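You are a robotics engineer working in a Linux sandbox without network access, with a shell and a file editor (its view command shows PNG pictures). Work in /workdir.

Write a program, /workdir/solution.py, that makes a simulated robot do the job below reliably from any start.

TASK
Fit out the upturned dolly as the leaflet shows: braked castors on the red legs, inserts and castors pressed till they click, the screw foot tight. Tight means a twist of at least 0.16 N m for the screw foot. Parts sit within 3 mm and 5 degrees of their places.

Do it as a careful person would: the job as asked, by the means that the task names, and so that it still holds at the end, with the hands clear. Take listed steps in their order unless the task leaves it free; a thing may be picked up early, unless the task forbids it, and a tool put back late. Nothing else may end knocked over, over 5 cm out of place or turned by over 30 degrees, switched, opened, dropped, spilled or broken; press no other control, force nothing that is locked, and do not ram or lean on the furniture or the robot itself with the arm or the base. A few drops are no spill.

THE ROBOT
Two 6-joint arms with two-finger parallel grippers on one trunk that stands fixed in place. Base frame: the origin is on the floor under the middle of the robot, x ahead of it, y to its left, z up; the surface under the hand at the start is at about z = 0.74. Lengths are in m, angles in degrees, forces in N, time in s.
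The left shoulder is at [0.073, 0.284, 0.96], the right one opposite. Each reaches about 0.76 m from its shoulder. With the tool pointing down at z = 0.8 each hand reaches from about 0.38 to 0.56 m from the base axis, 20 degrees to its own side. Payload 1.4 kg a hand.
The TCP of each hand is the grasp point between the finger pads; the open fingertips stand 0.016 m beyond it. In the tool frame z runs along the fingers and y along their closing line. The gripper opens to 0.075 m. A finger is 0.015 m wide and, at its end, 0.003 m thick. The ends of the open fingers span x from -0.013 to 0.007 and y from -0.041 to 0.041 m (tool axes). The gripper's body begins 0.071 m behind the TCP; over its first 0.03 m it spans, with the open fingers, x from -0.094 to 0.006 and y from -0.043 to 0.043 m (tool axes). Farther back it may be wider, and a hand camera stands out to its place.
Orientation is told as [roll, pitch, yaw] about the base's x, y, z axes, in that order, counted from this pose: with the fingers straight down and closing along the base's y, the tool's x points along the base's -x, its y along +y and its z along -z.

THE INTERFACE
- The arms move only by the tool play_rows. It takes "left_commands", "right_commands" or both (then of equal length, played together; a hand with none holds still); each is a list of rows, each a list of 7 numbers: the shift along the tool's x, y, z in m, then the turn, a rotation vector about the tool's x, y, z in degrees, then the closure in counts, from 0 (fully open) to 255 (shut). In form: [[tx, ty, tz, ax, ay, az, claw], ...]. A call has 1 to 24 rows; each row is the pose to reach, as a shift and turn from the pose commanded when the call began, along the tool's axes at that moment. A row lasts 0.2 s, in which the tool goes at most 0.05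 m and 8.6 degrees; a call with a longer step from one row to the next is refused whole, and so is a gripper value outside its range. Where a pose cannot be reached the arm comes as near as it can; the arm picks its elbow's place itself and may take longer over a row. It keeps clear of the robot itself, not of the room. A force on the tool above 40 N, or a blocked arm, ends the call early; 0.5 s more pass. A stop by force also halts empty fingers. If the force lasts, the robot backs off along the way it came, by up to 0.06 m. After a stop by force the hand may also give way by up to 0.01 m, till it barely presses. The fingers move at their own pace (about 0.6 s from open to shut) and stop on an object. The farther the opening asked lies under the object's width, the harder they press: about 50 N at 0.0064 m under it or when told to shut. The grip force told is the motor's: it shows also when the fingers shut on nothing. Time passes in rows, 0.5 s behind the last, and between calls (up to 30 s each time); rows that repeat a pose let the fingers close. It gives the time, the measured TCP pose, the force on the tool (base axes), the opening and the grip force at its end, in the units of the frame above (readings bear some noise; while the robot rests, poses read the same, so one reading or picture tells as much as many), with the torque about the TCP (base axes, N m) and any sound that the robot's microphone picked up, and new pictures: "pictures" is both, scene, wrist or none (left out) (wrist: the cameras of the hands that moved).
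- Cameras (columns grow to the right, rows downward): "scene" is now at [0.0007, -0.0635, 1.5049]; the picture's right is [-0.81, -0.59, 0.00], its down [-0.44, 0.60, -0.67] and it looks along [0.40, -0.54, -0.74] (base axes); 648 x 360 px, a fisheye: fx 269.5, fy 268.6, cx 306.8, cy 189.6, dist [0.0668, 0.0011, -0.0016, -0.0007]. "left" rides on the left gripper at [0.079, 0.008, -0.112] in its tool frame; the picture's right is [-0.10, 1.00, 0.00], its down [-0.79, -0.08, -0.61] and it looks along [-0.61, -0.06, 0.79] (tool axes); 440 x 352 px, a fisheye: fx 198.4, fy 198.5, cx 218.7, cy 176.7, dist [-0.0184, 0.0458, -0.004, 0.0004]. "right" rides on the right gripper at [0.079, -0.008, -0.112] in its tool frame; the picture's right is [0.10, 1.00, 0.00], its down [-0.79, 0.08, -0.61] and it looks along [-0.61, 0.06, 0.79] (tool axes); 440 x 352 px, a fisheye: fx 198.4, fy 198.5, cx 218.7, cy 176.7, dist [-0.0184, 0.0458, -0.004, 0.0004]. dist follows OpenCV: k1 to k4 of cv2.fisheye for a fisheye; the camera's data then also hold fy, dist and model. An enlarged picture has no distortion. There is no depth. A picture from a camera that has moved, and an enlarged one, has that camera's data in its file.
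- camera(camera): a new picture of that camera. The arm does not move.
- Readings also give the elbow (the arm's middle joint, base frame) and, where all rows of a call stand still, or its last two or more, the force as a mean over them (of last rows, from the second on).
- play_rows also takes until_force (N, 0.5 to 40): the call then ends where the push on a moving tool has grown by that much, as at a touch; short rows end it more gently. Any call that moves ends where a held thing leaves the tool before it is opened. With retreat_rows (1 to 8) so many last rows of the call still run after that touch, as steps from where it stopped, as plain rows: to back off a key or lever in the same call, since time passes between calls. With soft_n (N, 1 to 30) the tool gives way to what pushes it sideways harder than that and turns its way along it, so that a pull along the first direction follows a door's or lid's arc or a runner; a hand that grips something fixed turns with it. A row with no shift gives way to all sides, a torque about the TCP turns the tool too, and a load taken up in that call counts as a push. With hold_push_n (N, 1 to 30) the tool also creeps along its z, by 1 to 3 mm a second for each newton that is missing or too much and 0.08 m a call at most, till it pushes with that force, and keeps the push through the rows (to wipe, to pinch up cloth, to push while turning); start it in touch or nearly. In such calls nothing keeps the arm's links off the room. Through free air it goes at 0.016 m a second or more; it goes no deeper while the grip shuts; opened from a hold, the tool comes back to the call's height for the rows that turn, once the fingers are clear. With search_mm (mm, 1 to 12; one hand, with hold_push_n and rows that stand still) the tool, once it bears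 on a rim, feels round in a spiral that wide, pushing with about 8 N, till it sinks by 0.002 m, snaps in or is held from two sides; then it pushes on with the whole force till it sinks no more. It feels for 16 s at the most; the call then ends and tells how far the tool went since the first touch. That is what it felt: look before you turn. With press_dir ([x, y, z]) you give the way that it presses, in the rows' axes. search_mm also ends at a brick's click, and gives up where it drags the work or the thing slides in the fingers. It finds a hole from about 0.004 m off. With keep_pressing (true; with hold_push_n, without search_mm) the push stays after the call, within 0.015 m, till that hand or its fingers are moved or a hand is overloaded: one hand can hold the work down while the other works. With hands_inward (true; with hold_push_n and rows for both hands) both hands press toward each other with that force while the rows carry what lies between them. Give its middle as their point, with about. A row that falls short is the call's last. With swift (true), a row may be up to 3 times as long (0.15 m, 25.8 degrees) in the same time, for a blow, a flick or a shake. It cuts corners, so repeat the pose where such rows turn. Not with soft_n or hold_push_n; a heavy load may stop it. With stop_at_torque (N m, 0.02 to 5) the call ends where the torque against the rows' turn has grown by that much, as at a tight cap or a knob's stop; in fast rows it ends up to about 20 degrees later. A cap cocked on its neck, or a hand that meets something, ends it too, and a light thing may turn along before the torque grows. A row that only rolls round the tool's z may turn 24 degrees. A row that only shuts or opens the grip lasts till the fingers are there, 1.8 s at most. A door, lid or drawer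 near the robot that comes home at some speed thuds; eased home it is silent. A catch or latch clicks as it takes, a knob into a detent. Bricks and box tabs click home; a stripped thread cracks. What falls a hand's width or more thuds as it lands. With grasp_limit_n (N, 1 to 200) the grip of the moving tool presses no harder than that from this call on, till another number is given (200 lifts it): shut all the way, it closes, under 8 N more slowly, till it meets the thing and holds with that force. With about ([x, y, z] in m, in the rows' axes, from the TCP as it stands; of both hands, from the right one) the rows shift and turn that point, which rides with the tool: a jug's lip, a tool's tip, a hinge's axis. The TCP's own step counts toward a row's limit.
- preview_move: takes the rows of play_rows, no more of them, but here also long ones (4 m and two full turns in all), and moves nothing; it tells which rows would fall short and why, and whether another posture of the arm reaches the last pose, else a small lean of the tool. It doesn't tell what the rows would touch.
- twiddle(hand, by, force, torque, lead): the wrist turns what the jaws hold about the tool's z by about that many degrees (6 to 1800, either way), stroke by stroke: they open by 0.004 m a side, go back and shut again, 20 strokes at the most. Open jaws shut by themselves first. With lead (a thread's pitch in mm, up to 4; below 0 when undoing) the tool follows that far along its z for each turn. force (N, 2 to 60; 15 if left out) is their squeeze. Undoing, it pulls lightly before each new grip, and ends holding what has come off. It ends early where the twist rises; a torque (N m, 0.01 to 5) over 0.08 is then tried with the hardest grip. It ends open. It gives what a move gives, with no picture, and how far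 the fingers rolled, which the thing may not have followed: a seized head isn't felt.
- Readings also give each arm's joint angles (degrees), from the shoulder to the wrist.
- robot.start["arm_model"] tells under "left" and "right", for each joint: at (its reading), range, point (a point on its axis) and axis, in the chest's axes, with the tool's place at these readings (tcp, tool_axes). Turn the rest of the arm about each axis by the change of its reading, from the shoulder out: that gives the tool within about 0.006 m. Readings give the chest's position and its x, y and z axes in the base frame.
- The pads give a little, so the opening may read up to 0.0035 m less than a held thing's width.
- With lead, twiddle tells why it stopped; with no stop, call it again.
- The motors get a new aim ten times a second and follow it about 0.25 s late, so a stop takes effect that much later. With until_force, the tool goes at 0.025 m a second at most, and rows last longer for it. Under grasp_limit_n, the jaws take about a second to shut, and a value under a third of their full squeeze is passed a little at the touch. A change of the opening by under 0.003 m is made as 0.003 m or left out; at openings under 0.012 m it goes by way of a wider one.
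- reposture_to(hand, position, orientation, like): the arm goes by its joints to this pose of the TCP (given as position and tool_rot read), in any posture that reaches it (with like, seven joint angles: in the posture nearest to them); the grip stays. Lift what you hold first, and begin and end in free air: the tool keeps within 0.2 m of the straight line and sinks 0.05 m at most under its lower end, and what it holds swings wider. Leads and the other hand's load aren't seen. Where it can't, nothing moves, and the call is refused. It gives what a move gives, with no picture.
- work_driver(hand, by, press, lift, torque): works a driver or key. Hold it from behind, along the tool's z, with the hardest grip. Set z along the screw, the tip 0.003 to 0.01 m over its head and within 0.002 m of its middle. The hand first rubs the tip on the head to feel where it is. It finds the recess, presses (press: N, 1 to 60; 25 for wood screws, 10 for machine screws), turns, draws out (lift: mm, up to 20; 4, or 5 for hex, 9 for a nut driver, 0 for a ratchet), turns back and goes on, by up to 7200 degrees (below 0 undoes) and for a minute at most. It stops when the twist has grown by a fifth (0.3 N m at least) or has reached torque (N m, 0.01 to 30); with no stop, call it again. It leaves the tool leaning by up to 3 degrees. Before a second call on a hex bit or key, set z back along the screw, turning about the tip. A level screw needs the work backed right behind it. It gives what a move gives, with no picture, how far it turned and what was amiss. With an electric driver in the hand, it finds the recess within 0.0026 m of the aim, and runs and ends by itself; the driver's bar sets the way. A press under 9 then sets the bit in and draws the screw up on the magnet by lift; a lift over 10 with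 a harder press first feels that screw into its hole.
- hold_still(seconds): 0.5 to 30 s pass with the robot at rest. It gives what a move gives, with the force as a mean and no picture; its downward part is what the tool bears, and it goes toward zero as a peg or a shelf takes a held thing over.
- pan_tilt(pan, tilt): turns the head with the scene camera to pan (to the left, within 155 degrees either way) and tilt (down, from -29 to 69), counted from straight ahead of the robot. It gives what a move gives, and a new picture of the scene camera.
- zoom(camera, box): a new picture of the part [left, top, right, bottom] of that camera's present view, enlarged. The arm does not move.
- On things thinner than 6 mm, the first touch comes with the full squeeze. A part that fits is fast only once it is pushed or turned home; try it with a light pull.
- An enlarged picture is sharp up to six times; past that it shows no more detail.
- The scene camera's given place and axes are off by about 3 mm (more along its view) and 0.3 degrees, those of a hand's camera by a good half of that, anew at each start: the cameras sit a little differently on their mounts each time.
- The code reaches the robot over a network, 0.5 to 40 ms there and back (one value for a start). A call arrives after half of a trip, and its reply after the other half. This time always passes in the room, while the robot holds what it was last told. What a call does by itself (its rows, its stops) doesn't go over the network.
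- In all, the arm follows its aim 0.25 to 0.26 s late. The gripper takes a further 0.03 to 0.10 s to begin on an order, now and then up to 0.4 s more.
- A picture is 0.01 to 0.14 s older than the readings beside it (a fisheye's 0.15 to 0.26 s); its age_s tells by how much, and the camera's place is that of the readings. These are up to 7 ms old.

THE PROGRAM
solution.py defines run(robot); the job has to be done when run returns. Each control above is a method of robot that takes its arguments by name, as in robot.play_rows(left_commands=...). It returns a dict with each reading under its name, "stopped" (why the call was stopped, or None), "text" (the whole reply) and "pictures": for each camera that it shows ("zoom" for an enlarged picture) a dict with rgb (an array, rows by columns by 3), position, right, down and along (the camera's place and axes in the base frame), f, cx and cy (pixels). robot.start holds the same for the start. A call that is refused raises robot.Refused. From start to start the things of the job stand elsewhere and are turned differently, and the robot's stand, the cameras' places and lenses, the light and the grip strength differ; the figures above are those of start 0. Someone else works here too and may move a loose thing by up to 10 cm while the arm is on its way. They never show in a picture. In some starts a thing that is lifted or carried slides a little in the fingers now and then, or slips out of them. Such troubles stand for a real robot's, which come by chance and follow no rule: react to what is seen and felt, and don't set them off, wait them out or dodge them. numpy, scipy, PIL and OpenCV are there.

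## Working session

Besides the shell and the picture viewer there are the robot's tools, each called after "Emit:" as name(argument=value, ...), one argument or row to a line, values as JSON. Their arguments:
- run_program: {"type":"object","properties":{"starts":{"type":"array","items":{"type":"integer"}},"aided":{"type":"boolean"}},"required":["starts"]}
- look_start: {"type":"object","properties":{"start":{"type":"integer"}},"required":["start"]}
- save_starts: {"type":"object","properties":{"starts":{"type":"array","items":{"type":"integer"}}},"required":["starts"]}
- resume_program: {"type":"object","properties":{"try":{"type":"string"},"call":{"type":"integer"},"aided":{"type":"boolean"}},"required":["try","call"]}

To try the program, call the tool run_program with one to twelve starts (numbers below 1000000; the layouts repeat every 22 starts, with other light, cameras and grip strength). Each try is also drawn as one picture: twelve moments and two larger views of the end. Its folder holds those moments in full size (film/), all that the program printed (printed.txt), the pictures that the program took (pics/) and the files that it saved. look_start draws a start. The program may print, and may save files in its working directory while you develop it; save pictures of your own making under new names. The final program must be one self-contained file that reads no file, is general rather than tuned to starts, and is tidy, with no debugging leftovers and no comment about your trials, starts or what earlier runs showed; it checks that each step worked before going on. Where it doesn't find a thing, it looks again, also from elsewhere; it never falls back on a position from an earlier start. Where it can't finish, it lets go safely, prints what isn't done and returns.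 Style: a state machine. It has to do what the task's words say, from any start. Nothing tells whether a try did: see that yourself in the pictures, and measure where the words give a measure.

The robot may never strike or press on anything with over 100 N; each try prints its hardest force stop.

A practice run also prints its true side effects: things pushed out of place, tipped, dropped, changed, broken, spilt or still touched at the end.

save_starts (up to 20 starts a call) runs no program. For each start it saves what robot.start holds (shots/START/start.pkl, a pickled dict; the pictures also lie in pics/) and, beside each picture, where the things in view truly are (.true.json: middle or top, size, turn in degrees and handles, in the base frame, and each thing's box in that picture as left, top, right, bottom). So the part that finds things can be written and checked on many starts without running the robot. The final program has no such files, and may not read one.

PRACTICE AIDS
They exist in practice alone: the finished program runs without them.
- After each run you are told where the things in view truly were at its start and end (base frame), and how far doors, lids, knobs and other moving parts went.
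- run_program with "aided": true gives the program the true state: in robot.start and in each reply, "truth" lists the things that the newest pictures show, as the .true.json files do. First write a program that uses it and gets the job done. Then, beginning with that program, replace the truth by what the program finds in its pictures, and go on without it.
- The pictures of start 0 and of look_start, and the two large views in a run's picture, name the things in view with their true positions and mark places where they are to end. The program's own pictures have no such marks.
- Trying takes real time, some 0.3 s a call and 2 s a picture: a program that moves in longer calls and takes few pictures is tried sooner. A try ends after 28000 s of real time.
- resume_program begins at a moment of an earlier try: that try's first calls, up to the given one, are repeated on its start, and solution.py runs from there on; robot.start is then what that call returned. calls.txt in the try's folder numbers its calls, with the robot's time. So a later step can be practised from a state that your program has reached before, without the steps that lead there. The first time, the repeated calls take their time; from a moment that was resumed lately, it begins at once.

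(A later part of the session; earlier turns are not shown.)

```bash
cd /workdir; cat runs/012_start2/printed.txt | head -22
```

```text
free 3.6 [ 0.8 -0.5  2.1] [0.1, -0.3, 0.0] [-0.3, 0.2, 0.4] [0.01, 0.01, 0.02] None
down 0.003 5.8 [ 0.9 -0.8  3. ] [0.1, -0.3, 0.0] [-0.4, -1.0, 0.4] [0.05, -0.02, -0.01] None
down 0.008 7.3 [ 1.1 -0.7  7.8] [0.0, -0.3, 0.1] [-0.8, -1.0, 4.8] [0.08, -0.01, -0.01] None
down 0.013 8.8 [ 1.1 -0.8 12.5] [0.0, -0.2, 0.0] [-2.8, 0.8, 6.7] [0.05, -0.03, 0.01] None
down 0.018 10.4 [ 0.9 -0.9 17.3] [-0.1, -0.1, 0.0] [-2.2, 0.5, 9.9] [0.05, 0.04, -0.01] None
down 0.024 12.1 [ 1.1 -0.7 22.9] [-0.2, 0.1, 0.0] [-2.0, 0.4, 13.7] [0.05, -0.05, 0.01] None
down 0.03 13.8 [ 0.8 -0.9 28.4] [-0.2, 0.3, 0.0] [-1.6, 1.3, 16.3] [0.02, -0.13, 0.01] None
up 15.8 [ 0.9 -0.6 -1.6] [-0.2, 0.2, 0.0] [1.6, -0.8, -0.9] [-0.01, 0.04, -0.01] None
until 16.9 [ 0.  -0.7 -2.8] [-0.2, 0.2, 0.0] [0.0, -0.6, 0.2] [-0.09, 0.02, -0.01] stopped in row 3 (right hand): the force on the tool changed by as much as was asked; the commanded pose now lies on the row's line, as far along as the tool got
, tilt: [-23.7, 68.8]
stopped in row 3 (right hand): the force on the tool changed by as much as was asked; the commanded pose now lies on the row's line, as far along as the tool got
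still 18.0 [ 0.  -0.7 -2.8] [-0.2, 0.2, 0.0] [0.2, 0.7, 0.6] [-0.03, 0.0, -0.02] None
push 21.6 [  1.5  -1.  -11.6] [-0.4, 0.3, 0.0] [-4.3, 1.0, 19.8] [0.05, -0.17, 0.03] None
, tilt: [-23.7, 68.8]
still 22.7 [  1.5  -1.  -11.6] [-0.4, 0.3, 0.0] [-4.8, 1.1, 19.7] [0.09, -0.21, 0.0] None
back 23.8 [  1.7  -0.8 -10.4] [-0.5, 0.2, 0.0] [3.2, -2.0, 4.9] [0.05, 0.01, -0.02] None
free 29.3 [ 4.8 -2.6  2.9] [-1.6, -0.1, 70.1] [-0.8, -0.8, 3.9] [0.08, -0.01, -0.01] None
down 0.003 31.5 [ 7.5 -6.2 11.5] [-2.3, 0.7, 70.1] [-1.2, 0.9, 7.0] [0.19, -0.01, 0.05] None
down 0.008 33.0 [ 8.3 -7.7 14.9] [-2.6, 1.0, 70.1] [-2.5, 0.2, 8.8] [0.19, 0.02, 0.05] None
down 0.013 34.5 [ 9.5 -9.4 18.3] [-2.7, 1.3, 70.0] [-2.0, -0.1, 10.8] [0.27, -0.07, 0.03] None
down 0.018 36.1 [ 10.  -10.2  22.1] [-2.8, 1.4, 69.9] [-2.9, 0.0, 13.1] [0.29, 0.03, 0.05] None
down 0.024 37.8 [ 12.6 -13.   25.1] [-3.7, 2.1, 69.7] [-1.7, 0.3, 14.8] [0.43, -0.02, 0.02] None
```

```bash
cd /workdir; ls -la . src dev runs; cat src/a_geometry.py; cat src/b_vision.py
```

```text
.:
total 40
drwxr-xr-x  8 agent agent 4096 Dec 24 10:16 .
drwxr-xr-x 22 root  root  4096 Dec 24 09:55 ..
drwxr-xr-x  2 agent agent 4096 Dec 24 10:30 dev
drwxr-xr-x  2 agent agent 4096 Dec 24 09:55 pics
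drwxr-xr-x 16 agent agent 4096 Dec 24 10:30 runs
drwxr-xr-x 22 agent agent 4096 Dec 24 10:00 shots
-rw-r--r--  1 agent agent 5190 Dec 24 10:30 solution.py
drwxr-xr-x  2 agent agent 4096 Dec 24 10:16 src
drwxr-xr-x  3 agent agent 4096 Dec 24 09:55 start0

dev:
total 72
drwxr-xr-x 2 agent agent 4096 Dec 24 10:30 .
drwxr-xr-x 8 agent agent 4096 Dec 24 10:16 ..
-rw-r--r-- 1 agent agent 3374 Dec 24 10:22 dv.py
-rw-r--r-- 1 agent agent 1056 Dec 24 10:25 e1.py
-rw-r--r-- 1 agent agent 2605 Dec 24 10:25 e2.py
-rw-r--r-- 1 agent agent  806 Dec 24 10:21 g1.py
-rw-r--r-- 1 agent agent 1635 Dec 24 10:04 lib0.py
-rw-r--r-- 1 agent agent 3758 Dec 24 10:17 lib1.py
-rw-r--r-- 1 agent agent 1654 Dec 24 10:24 m1.py
-rw-r--r-- 1 agent agent 1966 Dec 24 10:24 m2.py
-rw-r--r-- 1 agent agent 2002 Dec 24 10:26 m3.py
-rw-r--r-- 1 agent agent  987 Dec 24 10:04 t1.py
-rw-r--r-- 1 agent agent 1638 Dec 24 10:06 t2.py
-rw-r--r-- 1 agent agent 2301 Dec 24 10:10 t3.py
-rw-r--r-- 1 agent agent  934 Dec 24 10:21 t4.py
-rw-r--r-- 1 agent agent  926 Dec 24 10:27 t5.py
-rw-r--r-- 1 agent agent 1432 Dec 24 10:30 t6.py
-rw-r--r-- 1 agent agent 2176 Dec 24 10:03 util.py

runs:
total 64
drwxr-xr-x 16 agent agent 4096 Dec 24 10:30 .
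drwxr-xr-x  8 agent agent 4096 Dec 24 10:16 ..
drwxr-xr-x  3 agent agent 4096 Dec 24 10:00 002_start1
drwxr-xr-x  4 agent agent 4096 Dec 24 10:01 003_start1
drwxr-xr-x  4 agent agent 4096 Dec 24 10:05 004_start1
drwxr-xr-x  4 agent agent 4096 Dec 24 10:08 005_start1
drwxr-xr-x  4 agent agent 4096 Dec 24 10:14 006_start1
drwxr-xr-x  4 agent agent 4096 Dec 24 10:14 006_start3
drwxr-xr-x  4 agent agent 4096 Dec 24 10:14 006_start8
drwxr-xr-x  4 agent agent 4096 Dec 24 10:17 007_start1
drwxr-xr-x  4 agent agent 4096 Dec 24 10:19 008_start1
drwxr-xr-x  4 agent agent 4096 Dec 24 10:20 009_start1
drwxr-xr-x  4 agent agent 4096 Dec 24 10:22 010_start1
drwxr-xr-x  4 agent agent 4096 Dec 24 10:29 011_start2
drwxr-xr-x  4 agent agent 4096 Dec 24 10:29 011_start3
drwxr-xr-x  4 agent agent 4096 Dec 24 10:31 012_start2

src:
total 32
drwxr-xr-x 2 agent agent  4096 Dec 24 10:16 .
drwxr-xr-x 8 agent agent  4096 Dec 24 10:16 ..
-rw-r--r-- 1 agent agent  1794 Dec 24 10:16 a_geometry.py
-rw-r--r-- 1 agent agent 16666 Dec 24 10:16 b_vision.py
import itertools

import cv2
import numpy as np
from scipy.spatial import ConvexHull
from scipy.spatial.transform import Rotation

MM = 0.001
DEG = np.pi / 180
X, Y, Z = np.eye(3)


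# ---------------------------------------------------------------- rigid poses (4 x 4 matrices)

def pose(position=(0, 0, 0), axes=None):
    T = np.eye(4)
    T[:3, 3] = position
    if axes is not None:
        T[:3, :3] = axes
    return T


def shift(x=0.0, y=0.0, z=0.0):
    return pose((x, y, z))


def turn(axis, degrees):
    return pose(axes=cv2.Rodrigues(np.asarray(axis, float) * degrees * DEG)[0])


def inverse(T):
    return pose(-T[:3, :3].T @ T[:3, 3], T[:3, :3].T)


def carry(T, points):
    return np.asarray(points) @ T[:3, :3].T + T[:3, 3]


def to_pose(step):
    """The pose of a six-vector: a shift, then a rotation vector in radians."""
    return pose(step[:3], cv2.Rodrigues(np.array(step[3:], float))[0])


def to_step(T):
    return np.r_[T[:3, 3], Rotation.from_matrix(T[:3, :3]).as_rotvec()]


def apart(A, B):
    """Distance (m) and angle (degrees) between two poses."""
    step = to_step(inverse(A) @ B)
    return np.linalg.norm(step[:3]), np.linalg.norm(step[3:]) / DEG


def heading(T):
    return np.arctan2(T[1, 0], T[0, 0]) / DEG


def wrap(angle, period=360.0):
    return (angle + period / 2) % period - period / 2


def unit(v):
    return v / np.maximum(np.linalg.norm(v, axis=-1, keepdims=True), 1e-12)


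def dot(a, b):
    return np.einsum("...i,...i->...", a, b)


def squared(axes):
    u, _, v = np.linalg.svd(axes)
    return u @ v


def belief(mm, degrees):
    """Information matrix of a pose that is known to so many millimetres and degrees, axis by axis."""
    return np.diag(np.r_[np.broadcast_to(mm, 3) * MM, np.broadcast_to(degrees, 3) * DEG] ** -2.0)


# ---------------------------------------------------------------- pictures and the fitting of shapes

class View:
    """A picture with its lens and the pose of its camera."""

    def __init__(self, picture, camera=None):
        self.rgb = np.ascontiguousarray(picture["rgb"])
        self.focal = np.array([picture["f"], picture.get("fy", picture["f"])], float)
        self.centre = np.array([picture["cx"], picture["cy"]], float)
        self.bend = np.array(picture["dist"], float) if picture.get("dist") is not None else None
        axes = squared(np.column_stack([picture["right"], picture["down"], picture["along"]]))
        self.camera = pose(picture["position"], axes) if camera is None else camera
        self.size = np.array(self.rgb.shape[1::-1])
        self.levels = {}

    def _stretch(self, angle):
        a, k = angle * angle, self.bend
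        return 1 + a * (k[0] + a * (k[1] + a * (k[2] + a * k[3])))

    def pixels(self, points):
        local = (points - self.camera[:3, 3]) @ self.camera[:3, :3]
        if self.bend is None:
            scale = 1 / np.maximum(local[..., 2], 1e-4)
        else:
            radius = np.maximum(np.hypot(local[..., 0], local[..., 1]), 1e-9)
            angle = np.arctan2(radius, local[..., 2])
            scale = angle * self._stretch(np.minimum(angle, 1.4)) / radius
        return self.centre + self.focal * local[..., :2] * scale[..., None]

    def rays(self, pixels):
        flat = (np.asarray(pixels, float) - self.centre) / self.focal
        radius = np.maximum(np.linalg.norm(flat, axis=-1, keepdims=True), 1e-9)
        angle = np.arctan(radius)
        if self.bend is not None:
            for _ in range(8):
                angle = radius / self._stretch(angle)
        return np.concatenate([flat / radius * np.sin(angle), np.cos(angle)], -1) @ self.camera[:3, :3].T

    def at_height(self, pixels, z):
        rays, eye = self.rays(pixels), self.camera[:3, 3]
        return eye + rays * (z - eye[2]) / np.minimum(rays[..., 2:], -1e-3)

    def shows(self, pixels, border=3):
        inside = np.all((pixels >= border) & (pixels <= self.size - 1 - border), axis=-1)
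        if self.bend is not None:
            inside &= np.linalg.norm((pixels - self.centre) / self.focal, axis=-1) < 1.1
        return inside

    def sample(self, pixels, blur):
        """Colours between the pixels of the smoothed picture."""
        if blur not in self.levels:
            self.levels[blur] = cv2.GaussianBlur(self.rgb.astype(np.float32), (0, 0), blur)
        pixels = pixels.astype(np.float32)
        return cv2.remap(self.levels[blur], pixels[..., 0], pixels[..., 1], cv2.INTER_LINEAR,
                         borderMode=cv2.BORDER_REPLICATE)


# How the logarithm of a colour differs from that of its surroundings.
TINTS = {"blue": (-0.5, 0.0, 0.5), "red": (0.55, -0.55, 0.0), "yellow": (0.2, 0.25, -0.45),
         "black": (-0.3, -0.2, -0.1), "white": (-0.3, 0.2, 0.9), "grey": (-1.3, 0.0, 1.3),
         "light": (0.2, 0.2, 0.2), "wood": (1.5, -0.6, -1.1)}


class Solid:
    """A convex body, less an optional convex hole."""

    def __init__(self, corners, tint=None, hole=None, grow=0.0):
        self.corners, self.tint, self.hole, self.grow = np.asarray(corners, float), tint, hole, grow
        self.planes = np.unique(ConvexHull(self.corners).equations.round(6), axis=0)

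    def moved(self, T, grow=None):
        other = Solid.__new__(Solid)
        other.corners, other.tint = carry(T, self.corners), self.tint
        other.planes, other.grow = self.planes @ inverse(T), self.grow if grow is None else grow
        other.hole = self.hole and self.hole.moved(T)
        return other

    def span(self, eye, rays):
        """Where rays enter and leave, in units of the rays."""
        slope = rays @ self.planes[:, :3].T
        slope[np.abs(slope) < 1e-12] = 1e-12
        t = -(self.planes[:, :3] @ eye + self.planes[:, 3] - self.grow) / slope
        return np.where(slope < 0, t, -np.inf).max(1), np.where(slope > 0, t, np.inf).min(1)

    def first_hit(self, eye, rays):
        enter, leave = self.span(eye, rays)
        if self.hole is not None:
            start, end = self.hole.span(eye, rays)
            enter = np.where((start <= enter) & (enter < end), end, enter)
        return np.where((enter < leave) & (enter > 0), enter, np.inf)

    def distance(self, points):
        """A lower bound of the points' distance, negative inside."""
        return (points @ self.planes[:, :3].T + self.planes[:, 3]).max(-1)


def section(half, radius, spacing):
    """Points, outward normals and tangents round a rectangle with rounded corners."""
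    core = np.broadcast_to(half, 2) - radius
    points, normals = [], []
    for k, sign in enumerate(((1, 1), (-1, 1), (-1, -1), (1, -1))):
        corner = core * sign
        count = int(round(radius * np.pi / 2 / spacing))
        for angle in (k + (np.arange(count) + 0.5) / max(count, 1)) * np.pi / 2:
            normals.append((np.cos(angle), np.sin(angle)))
            points.append(corner + radius * np.array(normals[-1]))
        normal = np.array([np.cos((k + 1) * np.pi / 2), np.sin((k + 1) * np.pi / 2)])
        along = np.array([-normal[1], normal[0]])
        length = 2 * core[k % 2]
        count = int(round(length / spacing))
        for s in (np.arange(count) + 0.5) / max(count, 1):
            normals.append(normal)
            points.append(corner + radius * normal + along * length * s)
    points, normals = (np.pad(np.array(a), ((0, 0), (0, 1))) for a in (points, normals))
    return points, normals, np.cross(Z, normals)


def prism(rings):
    """Corners of a body with the given (z, half width, corner radius) sections."""
    corners = []
    for z, half, radius in rings:
        count = 4 if radius > 4 * MM else 1
        for k, sign in enumerate(((1, 1), (-1, 1), (-1, -1), (1, -1))):
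            for angle in (k + np.arange(count + 1) / count) * np.pi / 2:
                corner = (np.broadcast_to(half, 2) - radius) * sign
                corners.append((corner[0] + radius * np.cos(angle), corner[1] + radius * np.sin(angle), z))
    return np.array(corners)


class Shape:
    """A rigid thing as the camera sees it: convex solids, and points along its edges.

    An edge point has a tangent, the normals of the two faces that meet there, a rounding radius, the tint
    of its outline, and the tint of its first face against the second where both are seen."""

    def __init__(self, spacing=2 * MM):
        self.spacing, self.solids, self.rows, self.tints = spacing, [], [], []

    def edge(self, T, points, tangents, first, second, radius, tint, crease=None):
        n = len(points)
        vectors = [np.broadcast_to(v, (n, 3)) @ T[:3, :3].T for v in (tangents, first, second)]
        keys = [np.broadcast_to(TINTS.get(name, (0, 0, 0)), (n, 3)) for name in (tint, crease)]
        self.rows.append(np.column_stack([carry(T, points), *vectors, *keys, np.full(n, radius)]))
        self.tints += [tint] * n

    def line(self, T, a, b, first, second, radius, tint, crease=None):
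        a, b = np.asarray(a, float), np.asarray(b, float)
        count = max(1, int(round(np.linalg.norm(b - a) / self.spacing)))
        points = a + (b - a) * (np.arange(count)[:, None] + 0.5) / count
        self.edge(T, points, unit(b - a), first, second, radius, tint, crease)

    def body(self, T, profile, tint, ends=(True, True), soft=0.0, hole=None, crease=None):
        """A convex body along z through (z, half width, corner radius) sections, its rims rounded by soft."""
        self.solids.append(Solid(prism(profile), tint, hole and Solid(prism(hole)), -0.35 * MM).moved(T))
        slopes = [unit(np.array([b[0] - a[0], np.mean(a[1]) - np.mean(b[1])]))
                  for a, b in zip(profile, profile[1:])]
        slopes = [np.array([0.0, -1.0])] + slopes + [np.array([0.0, 1.0])]
        for k, (z, half, radius) in enumerate(profile):
            last = k == len(profile) - 1
            if (k == 0 and not ends[0]) or (last and not ends[1]):
                continue
            points, normals, tangents = section(half, radius, self.spacing)
            lower, upper = (normals * s[0] + Z * s[1] for s in slopes[k:k + 2])
            core = points + Z * z - soft * (lower + upper) / (1 + dot(lower, upper))[:, None]
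            self.edge(T, core, tangents, upper, lower, soft, tint, crease if last else None)
        for (z0, half, radius), (z1, other, _) in zip(profile, profile[1:]):
            if np.allclose(half, other):
                for sx, sy in itertools.product((-1, 1), repeat=2):
                    x, y = (np.broadcast_to(half, 2) - radius) * (sx, sy)
                    self.line(T, (x, y, z0), (x, y, z1), sx * X, sy * Y, radius, tint)
        return self

    def mouth(self, T, half, radius, tint, crease, flare=0.0):
        """The rim of a hole that opens toward z; flare is the slope of the face round it."""
        points, normals, tangents = section(half, radius, self.spacing)
        self.edge(T, points, tangents, unit(Z - flare * normals), -normals, 0.0, tint, crease)
        return self

    def outline(self, T, view, blockers):
        """The edge points that a view shows of the shape at pose T, in the shape's frame.

        Gives the points, their pixels, the directions across the edges in the picture and the tints."""
        if len(self.rows) > 1:
            self.rows = [np.vstack(self.rows)]
        rows = self.rows[0]
        back = inverse(T)
        eye = carry(back, view.camera[:3, 3])
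        core, tangent, first, second = (rows[:, k:k + 3] for k in (0, 3, 6, 9))
        radius = rows[:, 18:]
        sight = eye - core
        facing = dot(first, sight) > radius[:, 0], dot(second, sight) > radius[:, 0]
        creased = facing[0] & facing[1] & rows[:, 15:18].any(1)
        across = sight - tangent * dot(sight, tangent)[:, None]
        lean = radius / np.maximum(np.linalg.norm(across, axis=1, keepdims=True), 1e-6)
        out = unit(np.cross(tangent, sight))
        out *= np.sign(dot(out, np.where(creased[:, None], second - first, first + second)))[:, None]
        normal = np.where(creased[:, None], unit(first + second),
                          out * np.sqrt(np.maximum(1 - lean ** 2, 0)) + unit(across) * lean)
        points = core + radius * normal
        pixels = view.pixels(carry(T, points))
        steep = np.abs(dot(tangent, unit(sight))) < 0.97
        keep = np.flatnonzero(((facing[0] != facing[1]) | creased) & steep & view.shows(pixels))
        points, pixels, out, tangent, creased = (a[keep] for a in (points, pixels, out, tangent, creased))
        tints = np.array(self.tints, object)[keep]
        keys = np.where(creased[:, None], rows[keep, 15:18], rows[keep, 12:15])
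        seen = np.ones(len(keep), bool)
        rays, beside = points - eye, points + out * 0.8 * MM - eye
        for solid in self.solids + [s.moved(back) for s in blockers]:
            seen &= solid.first_hit(eye, rays) > 0.997
            if solid.tint is not None:
                alike = np.flatnonzero((tints == solid.tint) & ~creased & seen)
                seen[alike] = np.isinf(solid.first_hit(eye, beside[alike]))
        points, pixels, out, tangent, keys = (a[seen] for a in (points, pixels, out, tangent, keys))
        along = unit(view.pixels(carry(T, points + tangent * 1e-4)) - pixels)
        normals = along[:, ::-1] * (1, -1)
        normals *= np.sign(dot(normals, view.pixels(carry(T, points + out * 1e-4)) - pixels))[:, None]
        return points, pixels, normals, keys


def edge_profiles(view, pixels, normals, keys, reach):
    """Contrast of the expected tint across each edge point, within reach pixels."""
    stride = 0.5 if reach <= 5 else 1.0 if reach <= 14 else 2.0
    blur = 0.6 if reach <= 5 else stride
    pad = 3 if stride < 1 else 2
    count = int(np.ceil(reach / stride))
    offsets = np.arange(-count - pad, count + pad + 1) * stride
    grid = pixels[:, None] + offsets[:, None] * normals[:, None]
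    side = 1.5 * (normals[:, ::-1] * (1, -1))[:, None]
    colours = sum(view.sample(grid + k * side, blur) for k in (-1, 0, 1)) / 3
    tone = dot(np.log(colours + 6.0), keys[:, None])
    contrast = tone[:, :-2 * pad] - tone[:, 2 * pad:]
    return offsets[pad:-pad], np.where(view.shows(grid[:, pad:-pad], 1), contrast, 0.0), colours


def find_edges(view, pixels, normals, keys, reach):
    """Offset in pixels and strength (0 to 1) of the likeliest edge near each point."""
    offsets, contrast, colours = edge_profiles(view, pixels, normals, keys, reach)
    peak = np.zeros(contrast.shape, bool)
    peak[:, 1:-1] = (contrast[:, 1:-1] >= contrast[:, :-2]) & (contrast[:, 1:-1] > contrast[:, 2:])
    strength = np.clip((contrast - 0.04) / 0.16, 0, 1) * peak
    best = np.argmax(strength * (contrast + 0.1) * np.exp(-0.7 * (offsets / reach) ** 2), axis=1)
    rows = np.arange(len(best))
    pad = (colours.shape[1] - len(offsets)) // 2
    window = colours[rows[:, None], best[:, None] + np.arange(2 * pad + 1)]
    fall = np.maximum(-np.diff(dot(window, (window[:, 0] - window[:, -1])[:, None]), axis=1), 0) ** 2 + 1e-9
    middle = fall @ (np.arange(2 * pad) - pad + 0.5) / fall.sum(1)
    return offsets[best] + middle * (offsets[1] - offsets[0]), strength[rows, best]


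class Fit:
    """The outcome of a fit: pose, its information matrix, and how much of the outline was found."""

    def __init__(self, T, information, found, expected, error):
        self.T, self.information, self.found, self.error = T, information, found, error
        self.share = found / max(expected, 1)

    def good(self, share=0.55, found=25):
        return self.share >= share and self.found >= found


def edge_system(shape, T, view, blockers, reach):
    """Edge offsets in pixels, their strengths and their derivatives by a step of the shape."""
    points, pixels, normals, keys = shape.outline(T, view, blockers)
    if len(points) == 0:
        return np.zeros(0), np.zeros(0), np.zeros((0, 6)), np.zeros(0)
    world = carry(T, points)
    slope = np.column_stack([dot(view.pixels(world + 1e-5 * T[:3, k]) - pixels, normals) / 1e-5
                             for k in range(3)])
    scale = np.linalg.norm(slope, axis=1) * MM
    offsets, strength = find_edges(view, pixels, normals, keys, max(2.5, reach * np.median(scale)))
    return offsets, strength, np.column_stack([slope, np.cross(points, slope)]), scale


def fit_shape(shape, guess, views, prior, reaches=(4, 2, 1, 0.6), blockers=(), start=None):
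    """Pose of a shape from its edges in some views; reaches are the shrinking search widths in mm."""
    T = guess if start is None else start
    for reach in reaches:
        parts = [edge_system(shape, T, view, blockers, reach) for view in views]
        offsets, strength, slopes, scale = (np.concatenate(a) for a in zip(*parts))
        noise = np.hypot(0.3, 0.12 * scale)
        width = np.maximum(0.4 * reach * scale, 2.0 * noise)
        pull = to_step(inverse(T) @ guess)
        step = np.zeros(6)
        for k in range(6):
            misses = offsets - slopes @ step
            weights = strength / (1 + (misses / width / (2 if k == 0 else 1)) ** 2) ** 2 / (8 * noise ** 2)
            information = slopes.T @ (slopes * weights[:, None])
            step = np.linalg.solve(information + prior, slopes.T @ (weights * offsets) + prior @ pull)
        T = T @ to_pose(step)
    misses = np.abs(offsets - slopes @ step)
    hits = (strength > 0.3) & (misses < np.maximum(1.0, 0.4 * scale))
    error = float(np.sqrt(np.mean((misses / scale)[hits] ** 2))) if hits.any() else np.inf
    return Fit(T, information, int(hits.sum()), len(hits), error)


def slide_to_match(shape, T, view, blockers, reach):
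    """The shape's pose after the swing about the camera (up to reach pixels) that best lays it on the picture."""
    points, pixels, normals, keys = shape.outline(T, view, blockers)
    if len(points) < 10:
        return T
    offsets, contrast, _ = edge_profiles(view, pixels, normals, keys, 1.42 * reach)
    strength = np.clip(contrast / 0.25, 0, 1)
    stride = offsets[1] - offsets[0]
    line = np.arange(-reach, reach + stride / 2, stride)
    moves = np.stack(np.meshgrid(line, line), -1).reshape(-1, 2)
    index = np.clip(np.rint((normals @ moves.T - offsets[0]) / stride).astype(int), 0, len(offsets) - 1)
    score = np.take_along_axis(strength, index, 1).sum(0) * (1 - 0.1 * dot(moves, moves) / reach ** 2)
    middle = pixels.mean(0)
    a, b = view.rays([middle, middle + moves[score.argmax()]])
    eye = view.camera[:3, 3]
    return pose(eye) @ to_pose(np.r_[0, 0, 0, np.cross(a, b)]) @ pose(-eye) @ T
```

```bash
cd /workdir; cat dev/lib1.py; echo ------; cat dev/dv.py; echo ------; cat dev/util.py; echo -----; cat dev/m1.py; echo ----; cat dev/m3.py
```

```text
import os, time, pickle
import numpy as np, cv2
from scipy.spatial.transform import Rotation as Rot
np.set_printoptions(precision=4, suppress=True, linewidth=170)
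R0=np.diag([-1.,1,-1])
def rpy(r,p,y): return Rot.from_euler('xyz',[r,p,y],degrees=True).as_matrix()@R0
def tool(yaw,tilt=0,roll=0):
    return Rot.from_euler('xyz',[roll,-tilt,yaw],degrees=True).as_matrix()@R0
def rot(axis,deg): return Rot.from_rotvec(np.array(axis,float)*deg,degrees=True).as_matrix()
L1,L2,EL,L3,L4,TX=0.264,np.hypot(.245,.06),np.arctan2(.06,.245),0.074,0.1663,0.044
LO=np.array([-148,-88,2,-88,2,-118.]); HI=np.array([173,118,175,88,178,118.])
def ik(p,R,side='right'):
    b=np.array([0.06,-0.3 if side=='right' else 0.3,0.96])
    W=np.array(p)-L4*R[:,2]-TX*R[:,0]-b
    az=np.arctan2(W[1],W[0]); e=np.array([np.cos(az),np.sin(az),0]); n=np.array([-e[1],e[0],0])
    z=R[:,2]; s=np.arctan2(z@e,z[2])%(2*np.pi); lat=np.arcsin(z@n)
    r=W@e-0.02-L3*np.sin(s); h=W[2]-L3*np.cos(s)
    c=(r*r+h*h-L1*L1-L2*L2)/(2*L1*L2)
    if abs(c)>1: return None
    k=np.arccos(c); q2=np.arctan2(r,h)-np.arctan2(L2*np.sin(k),L1+L2*np.cos(k)); q4=k+EL
    a=e*np.cos(s)+np.array([0,0,-np.sin(s)])
    q7=np.arctan2(R[:,1]@a,R[:,0]@a)
    q=np.degrees([az,q2,q4,s-q2-q4,np.pi/2+lat,-q7])
    return q
def fk(q,side='right'):
    az,q2,q4,q5,q6,q7=np.radians(q)
    b=np.array([0.06,-0.3 if side=='right' else 0.3,0.96])
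    e=np.array([np.cos(az),np.sin(az),0]); n=np.array([-e[1],e[0],0]); u=np.array([0,0,1.])
    d=lambda a:e*np.sin(a)+u*np.cos(a)
    s=q2+q4+q5; W=b+0.02*e+L1*d(q2)+L2*d(q2+q4-EL)+L3*d(s)
    lat=q6-np.pi/2; z=d(s)*np.cos(lat)+n*np.sin(lat); a=e*np.cos(s)-u*np.sin(s); m=np.cross(z,a)
    x=a*np.cos(q7)+m*np.sin(q7); R=np.stack([x,np.cross(z,x),z],1)
    return W+L4*z+TX*x,R
class Arm:
    def __init__(s,robot,side):
        s.robot=robot; s.side=side; s.r=robot.start; s.claw=0
        s.cp,s.cR=s.pose(); s.log=[]
    def pose(s):
        return np.array(s.r[s.side+'_position']), rpy(*s.r[s.side+'_tool_rot'])
    def play(s,rows,**kw):
        s.r=s.robot.play_rows(**{s.side+'_commands':[[float(x) for x in r] for r in rows]},**kw)
        return s.r
    def go(s,p,R,step=0.04,hold=1,**kw):
        q=ik(p,R,s.side)
        if q is None or (q<LO+1).any() or (q>HI-1).any():
            print('UNREACHABLE',p,q); return None
        while True:
            d=s.cR.T@(np.array(p)-s.cp); w=Rot.from_matrix(s.cR.T@R).as_rotvec(degrees=True)
            n=int(max(1,np.ceil(np.linalg.norm(d)/step),np.ceil(np.linalg.norm(w)/8)))
            m=min(n,24-hold)
            rows=[list(d*k/n)+list(w*k/n)+[s.claw] for k in range(1,m+1)]
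            rows+=[rows[-1]]*hold
            r=s.play(rows,**kw)
            s.cp=s.cp+s.cR@d*m/n; s.cR=s.cR@Rot.from_rotvec(w*m/n,degrees=True).as_matrix()
            if m==n or r['stopped']: break
        mp,mR=s.pose()
        qm=ik(mp,mR,s.side)
        if 0: print('go',np.array(p),'err',np.round((mp-s.cp)*1000,1),np.round(Rot.from_matrix(mR@s.cR.T).as_rotvec(degrees=True),1),'dq',np.round(qm-q,2),'q',r[s.side+'_joint angles'],np.round(qm,1),'F',r[s.side+'_ft_force'],r['stopped'],'t',r['time'])
        return r
    def zoom(s,box): return s.robot.zoom(camera=s.side,box=[int(b) for b in box])['pictures']['zoom']
    def zoom_at(s,X,half=0.03):
        p,R=s.pose(); c=p+R@[0.079,-0.008,-0.112]
        al=np.array([-0.61,0.06,0.79]); al/=np.linalg.norm(al); ri=np.array([0.1,1,0.]); ri-=al*(ri@al); ri/=np.linalg.norm(ri)
        C=R@np.stack([ri,np.cross(al,ri),al],1); v=C.T@(np.array(X)-c)
        r=np.hypot(*v[:2]); th=np.arctan2(r,v[2]); u=np.array([218.7,176.7])+198.4*th*v[:2]/r
        h=max(20,198.4*half/np.linalg.norm(v))
        return s.zoom([max(0,u[0]-h),max(0,u[1]-h),min(440,u[0]+h),min(352,u[1]+h)])
------
import sys,glob,pickle,time
from util import *
for f in sorted(glob.glob('/workdir/src/[a-y]_*.py')):
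    exec(compile(open(f).read(),f,'exec'),globals())
def overlay(view,items,blockers=(),scale=2,gamma=0.6,crop=None):
    im=(255*(view.rgb/255.)**gamma).astype(np.uint8)
    im=cv2.resize(im,None,fx=scale,fy=scale,interpolation=cv2.INTER_CUBIC)
    for shape,T in items:
        pts,pix,nrm,keys=shape.outline(T,view,blockers)
        if not len(pts): continue
        off,st=find_edges(view,pix,nrm,keys,3)
        for u,o,s in zip(pix,off,st):
            c=(0,255,0) if s>.3 and abs(o)<1 else (255,255,0) if s>.3 else (255,0,255)
            cv2.circle(im,tuple(np.int32(((u+.5)*scale-.5)*16)),16,c,-1,cv2.LINE_AA,4)
    if crop: im=im[int(crop[1]*scale):int(crop[3]*scale),int(crop[0]*scale):int(crop[2]*scale)]
    return im
from scipy.spatial import cKDTree
def fit_dims(build,P,free,obs,reaches=(3,2,1.5,1,.7,.7),verbose=True,sig=5):
    """obs: list of dict(views,T,prior,blockers). Joint fit of dims and poses"""
    P=dict(P)
    for reach in reaches:
        s=build(P); alt=[build({**P,k:P[k]+0.05}) for k in free]
        H=np.eye(len(free))/sig**2; g=np.zeros(len(free)); n=0; ne=0
        for o in obs:
            f=fit_shape(s,o.get('T0',o['T']),o['views'],o['prior'],(reach,),o['blockers'],start=o['T']); o['T']=f.T; o['fit']=f
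            Js=[];rs=[];ws=[]
            for v in o['views']:
                pts,pix,nrm,keys=s.outline(f.T,v,o['blockers'])
                if len(pts)<5: continue
                off,st,sl,sc=edge_system(s,f.T,v,o['blockers'],reach)
                cols=[]
                for a in alt:
                    p2,x2,n2,k2=a.outline(f.T,v,o['blockers'])
                    d,i=cKDTree(np.c_[p2,n2*.002]).query(np.c_[pts,nrm*.002])
                    c=dot(x2[i]-pix,nrm)/0.05; c[np.abs(c)>3*sc]=0; cols.append(c)
                noise=np.hypot(.3,.12*sc); width=np.maximum(.4*reach*sc,2*noise)
                Js.append(np.c_[sl,np.array(cols).T]); rs.append(off); ws.append(st/(1+(off/width)**2)**2/(8*noise**2))
            if not Js: continue
            J=np.vstack(Js); r=np.concatenate(rs); w=np.concatenate(ws)
            A=J.T@(J*w[:,None]); b=J.T@(w*r); A[:6,:6]+=o['prior']; b[:6]+=o['prior']@to_step(inverse(f.T)@o.get('T0',f.T))
            K=np.linalg.solve(A[:6,:6],A[:6,6:]); H+=A[6:,6:]-A[6:,:6]@K; g+=b[6:]-K.T@b[:6]; n+=f.found; ne+=f.found/max(f.share,1e-6)
        d=np.linalg.solve(H,g)
        for k,x in zip(free,d): P[k]+=x
        if verbose: print(reach,'share %.2f'%(n/max(ne,1)),' '.join('%s=%.2f'%(k,P[k]) for k in free))
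    print('sd',' '.join('%s=%.2f'%(k,x) for k,x in zip(free,np.sqrt(np.diag(np.linalg.inv(H))))))
    return P
def gripper0(T,w,grow=2*MM):
    out=[]
    for s in(-1,1):
        lv=[(16,-8,3),(-12,-34,8),(-60,-94,29),(-74,-94,29)]
        for a,b in ((0,2),(1,4)):
            out.append(Solid([(x*MM,s*(w/2+y*MM),z*MM) for z,x0,t in lv[a:b] for x in(x0,7.5) for y in(0,t)],grow=grow).moved(T))
    out.append(Solid(np.array(list(itertools.product((-94,7),(-48,48),(-98,-60))))*MM,grow=grow).moved(T))
    out.append(Solid(prism([(-.22,.031,.031),(-.09,.031,.031)])+(-.044,0,0),grow=grow).moved(T))
    return out
def readT(r,side='right'):
    return pose(r[side+'_position'],Rotation.from_euler('xyz',r[side+'_tool_rot'],degrees=True).as_matrix()@np.diag([-1.,1,-1]))
------
import json, numpy as np, cv2
from PIL import Image
from scipy.spatial.transform import Rotation as Rot
np.set_printoptions(precision=4, suppress=True, linewidth=170)
def load(path):
    path=path.replace('.png','').replace('.json','')
    d=json.load(open(path+'.json'))
    for k in ('position','right','down','along','dist'):
        if k in d: d[k]=np.array(d[k])
    d['rgb']=np.array(Image.open(path+'.png').convert('RGB'))
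    return d
def camR(p): 
    R=np.stack([p['right'],p['down'],p['along']],1); u,s,v=np.linalg.svd(R); return u@v
def ray(p,uv):
    uv=np.atleast_2d(np.array(uv,float))
    x=(uv[:,0]-p['cx'])/p['f']; y=(uv[:,1]-p['cy'])/p.get('fy',p['f'])
    if 'dist' in p:
        td=np.hypot(x,y); th=td.copy(); k=p['dist']
        for _ in range(10):
            t2=th*th; th=td/(1+t2*(k[0]+t2*(k[1]+t2*(k[2]+t2*k[3]))))
        s=np.sin(th)/np.maximum(td,1e-9); d=np.stack([x*s,y*s,np.cos(th)],1)
    else:
        d=np.stack([x,y,np.ones_like(x)],1); d/=np.linalg.norm(d,axis=1,keepdims=True)
    return d@camR(p).T
def onz(p,uv,z):
    d=ray(p,uv); return p['position']+d*((z-p['position'][2])/d[:,2])[:,None]
def proj(p,X):
    c=(np.atleast_2d(X)-p['position'])@camR(p)
    if 'dist' in p:
        r=np.hypot(c[:,0],c[:,1]); th=np.arctan2(r,c[:,2]); k=p['dist']; t2=th*th
        s=th*(1+t2*(k[0]+t2*(k[1]+t2*(k[2]+t2*k[3]))))/np.maximum(r,1e-9)
    else: s=1/c[:,2]
    return np.stack([p['cx']+p['f']*c[:,0]*s,p['cy']+p.get('fy',p['f'])*c[:,1]*s],1)
def montage(ims,cols,out='/tmp/a.png',size=None,labels=None):
    ims=[np.array(Image.open(i).convert('RGB')) if isinstance(i,str) else i for i in ims]
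    if size: ims=[cv2.resize(i,(size,int(i.shape[0]*size/i.shape[1])),interpolation=cv2.INTER_AREA if size<i.shape[1] else cv2.INTER_CUBIC) for i in ims]
    h=max(i.shape[0] for i in ims); w=max(i.shape[1] for i in ims); rows=(len(ims)+cols-1)//cols
    W=np.zeros((rows*h,cols*w,3),np.uint8)
    for k,i in enumerate(ims):
        i=i.copy()
        if labels: cv2.putText(i,str(labels[k]),(4,16),0,0.5,(255,255,0),1,cv2.LINE_AA)
        W[(k//cols)*h:(k//cols)*h+i.shape[0],(k%cols)*w:(k%cols)*w+i.shape[1]]=i
    Image.fromarray(W).save(out)
-----
from dv import *
P0=dict(L=160,ly=90,lx=122,H=65,cx=75,cw=12.5,ch=25,cz=12.5,br=10.5,bh=55,bi=5,S=12.5,r=3,wi=10.5,lS=12.5,lr=2.3)
def dolly(P,spacing=3*MM):
    g={k:v*MM for k,v in P.items()}; s=Shape(spacing); S=g['S']; r=g['r']
    for sy in(-1,1):
        T=shift(0,sy*g['ly'],S)@turn(Y,90)
        s.body(T,[(-g['L'],S,r),(g['L'],S,r)],'blue',ends=(False,False))
        for sx in(-1,1):
            M=shift(sx*g['L'],sy*g['ly'],S)@turn(Y,90*sx)
            s.mouth(M,g['wi'],0.8*MM,'light','light')
            p,n,t=section(S,r,spacing); s.edge(M,p,t,n,Z,0,None,'blue')
            s.edge(M,p[n@(M[:3,:3].T@Z)>.9],t[n@(M[:3,:3].T@Z)>.9],n[n@(M[:3,:3].T@Z)>.9],Z,0,'blue')
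            T=shift(sx*g['lx'],sy*g['ly'],0); c='red' if sx>0 else 'blue'
            s.body(T,[(2*S,g['lS'],g['lr']),(g['H'],g['lS'],g['lr'])],c,ends=(False,True))
            s.mouth(T@shift(z=g['H']),g['wi'],0.8*MM,'light','light')
    for x in(-1,0,1):
        T=shift(x*g['cx'],0,g['cz'])@turn(X,90); h=(g['cw'],g['ch']/2)
        s.body(T,[(-g['ly']+S+3*MM,h,r),(g['ly']-S-3*MM,h,r)],'blue',ends=(False,False))
    s.body(np.eye(4),[(2*S,g['br'],g['br']),(g['bh'],g['br'],g['br'])],'light',ends=(False,True))
    s.mouth(shift(z=g['bh']),g['bi'],g['bi'],'light','light')
    return s
if __name__=='__main__':
    D=pickle.load(open('/workdir/runs/006_start1/cal.pkl','rb'))
    v=View(D['scene'][0][1]); s=dolly(P0)
    T=shift(.375,-.393,.74)@turn(Z,-90)
    t=time.time()
    f=fit_shape(s,T,[v],belief([20,20,1],[.3,.3,10]),(8,5,3,2,1,1)); print(to_step(f.T),f.share,f.found,f.error,time.time()-t)
    montage([overlay(v,[(s,f.T)],scale=2,crop=(50,80,600,560))],1)
----
from dv import *
I=np.eye(4)
def mm(rows): return [tuple(np.array(x)*MM for x in r) for r in rows]
def insert(P,sp=1*MM):
    s=Shape(sp); p=P
    s.body(I,mm([(-32+p['hh'],p['pw']-p['cw'],p['pr']),(-32+p['hh']+p['cl'],p['pw'],p['pr']),(0,p['pw'],p['pr'])]),'white',ends=(True,False))
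    s.body(I,mm([(0,12.5,p['r']),(p['hh'],12.5,p['r'])]),'white',soft=p['soft']*MM,crease='light')
    s.mouth(shift(z=(p['hh']-p['hd'])*MM),p['hr']*MM,p['hr']*MM,'light','light',flare=1)
    return s
def buffer(P,sp=1*MM):
    s=Shape(sp); p=P
    s.body(I,mm([(-30+p['hh'],p['pw']-p['cw'],p['pr']),(-30+p['hh']+p['cl'],p['pw'],p['pr']),(0,p['pw'],p['pr'])]),'black',ends=(True,False))
    s.body(I,mm([(0,12.5,p['r']),(p['hh']-p['tl'],12.5,p['r']),(p['hh'],12.5-p['tw'],p['r'])]),'black')
    return s
def ring(P,sp=1.5*MM):
    s=Shape(sp); p=P; R=28
    s.body(I,mm([(0,R-p['c'],R-p['c']),(p['c'],R,R),(16-p['c'],R,R),(16,R-p['c'],R-p['c'])]),'yellow',hole=mm([(-1,p['h']+.7,1),(17,p['h']+.7,1)]))
    s.mouth(shift(z=(16-p['hd'])*MM),p['h']*MM,p['hr']*MM,'yellow','light',flare=1)
    s.mouth(shift(z=p['hd']*MM)@turn(X,180),p['h']*MM,p['hr']*MM,'yellow','light',flare=1)
    return s
PI=dict(hh=12,pw=10.3,cw=1.2,cl=2.5,pr=1,r=2,soft=.5,hd=1.5,hr=5.2)
PB=dict(hh=14,pw=10.3,cw=1.2,cl=2.5,pr=1,r=2,tl=3,tw=2)
PR=dict(c=2,h=13,hd=1.5,hr=1.5)
if __name__=='__main__':
    d='/workdir/runs/005_start1/pics/'
    ims=[]
    for build,P,name,T in ((insert,PI,'004_zoom',shift(.294,-.626,.76)@turn(Z,-125)),(buffer,PB,'001_zoom',shift(.301,-.751,.7525)@turn(Z,83)@turn(Y,-90)),(ring,PR,'027_zoom',shift(.317,.023,.74)@turn(Z,-83))):
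        v=View(load(d+name)); s=build(P)
        T=slide_to_match(s,T,v,(),50)
        f=fit_shape(s,T,[v],belief(3,1.5),(3,2,1,.6)); print(name,f.share,f.error)
        c=v.pixels(f.T[:3,3]); h=130 if build is insert else 110 if build is buffer else 160
        ims.append(overlay(v,[(s,f.T)],scale=300/h,gamma=.5,crop=(max(0,c[0]-h),max(0,c[1]-h),c[0]+h,c[1]+h)))
    montage(ims,3)
```

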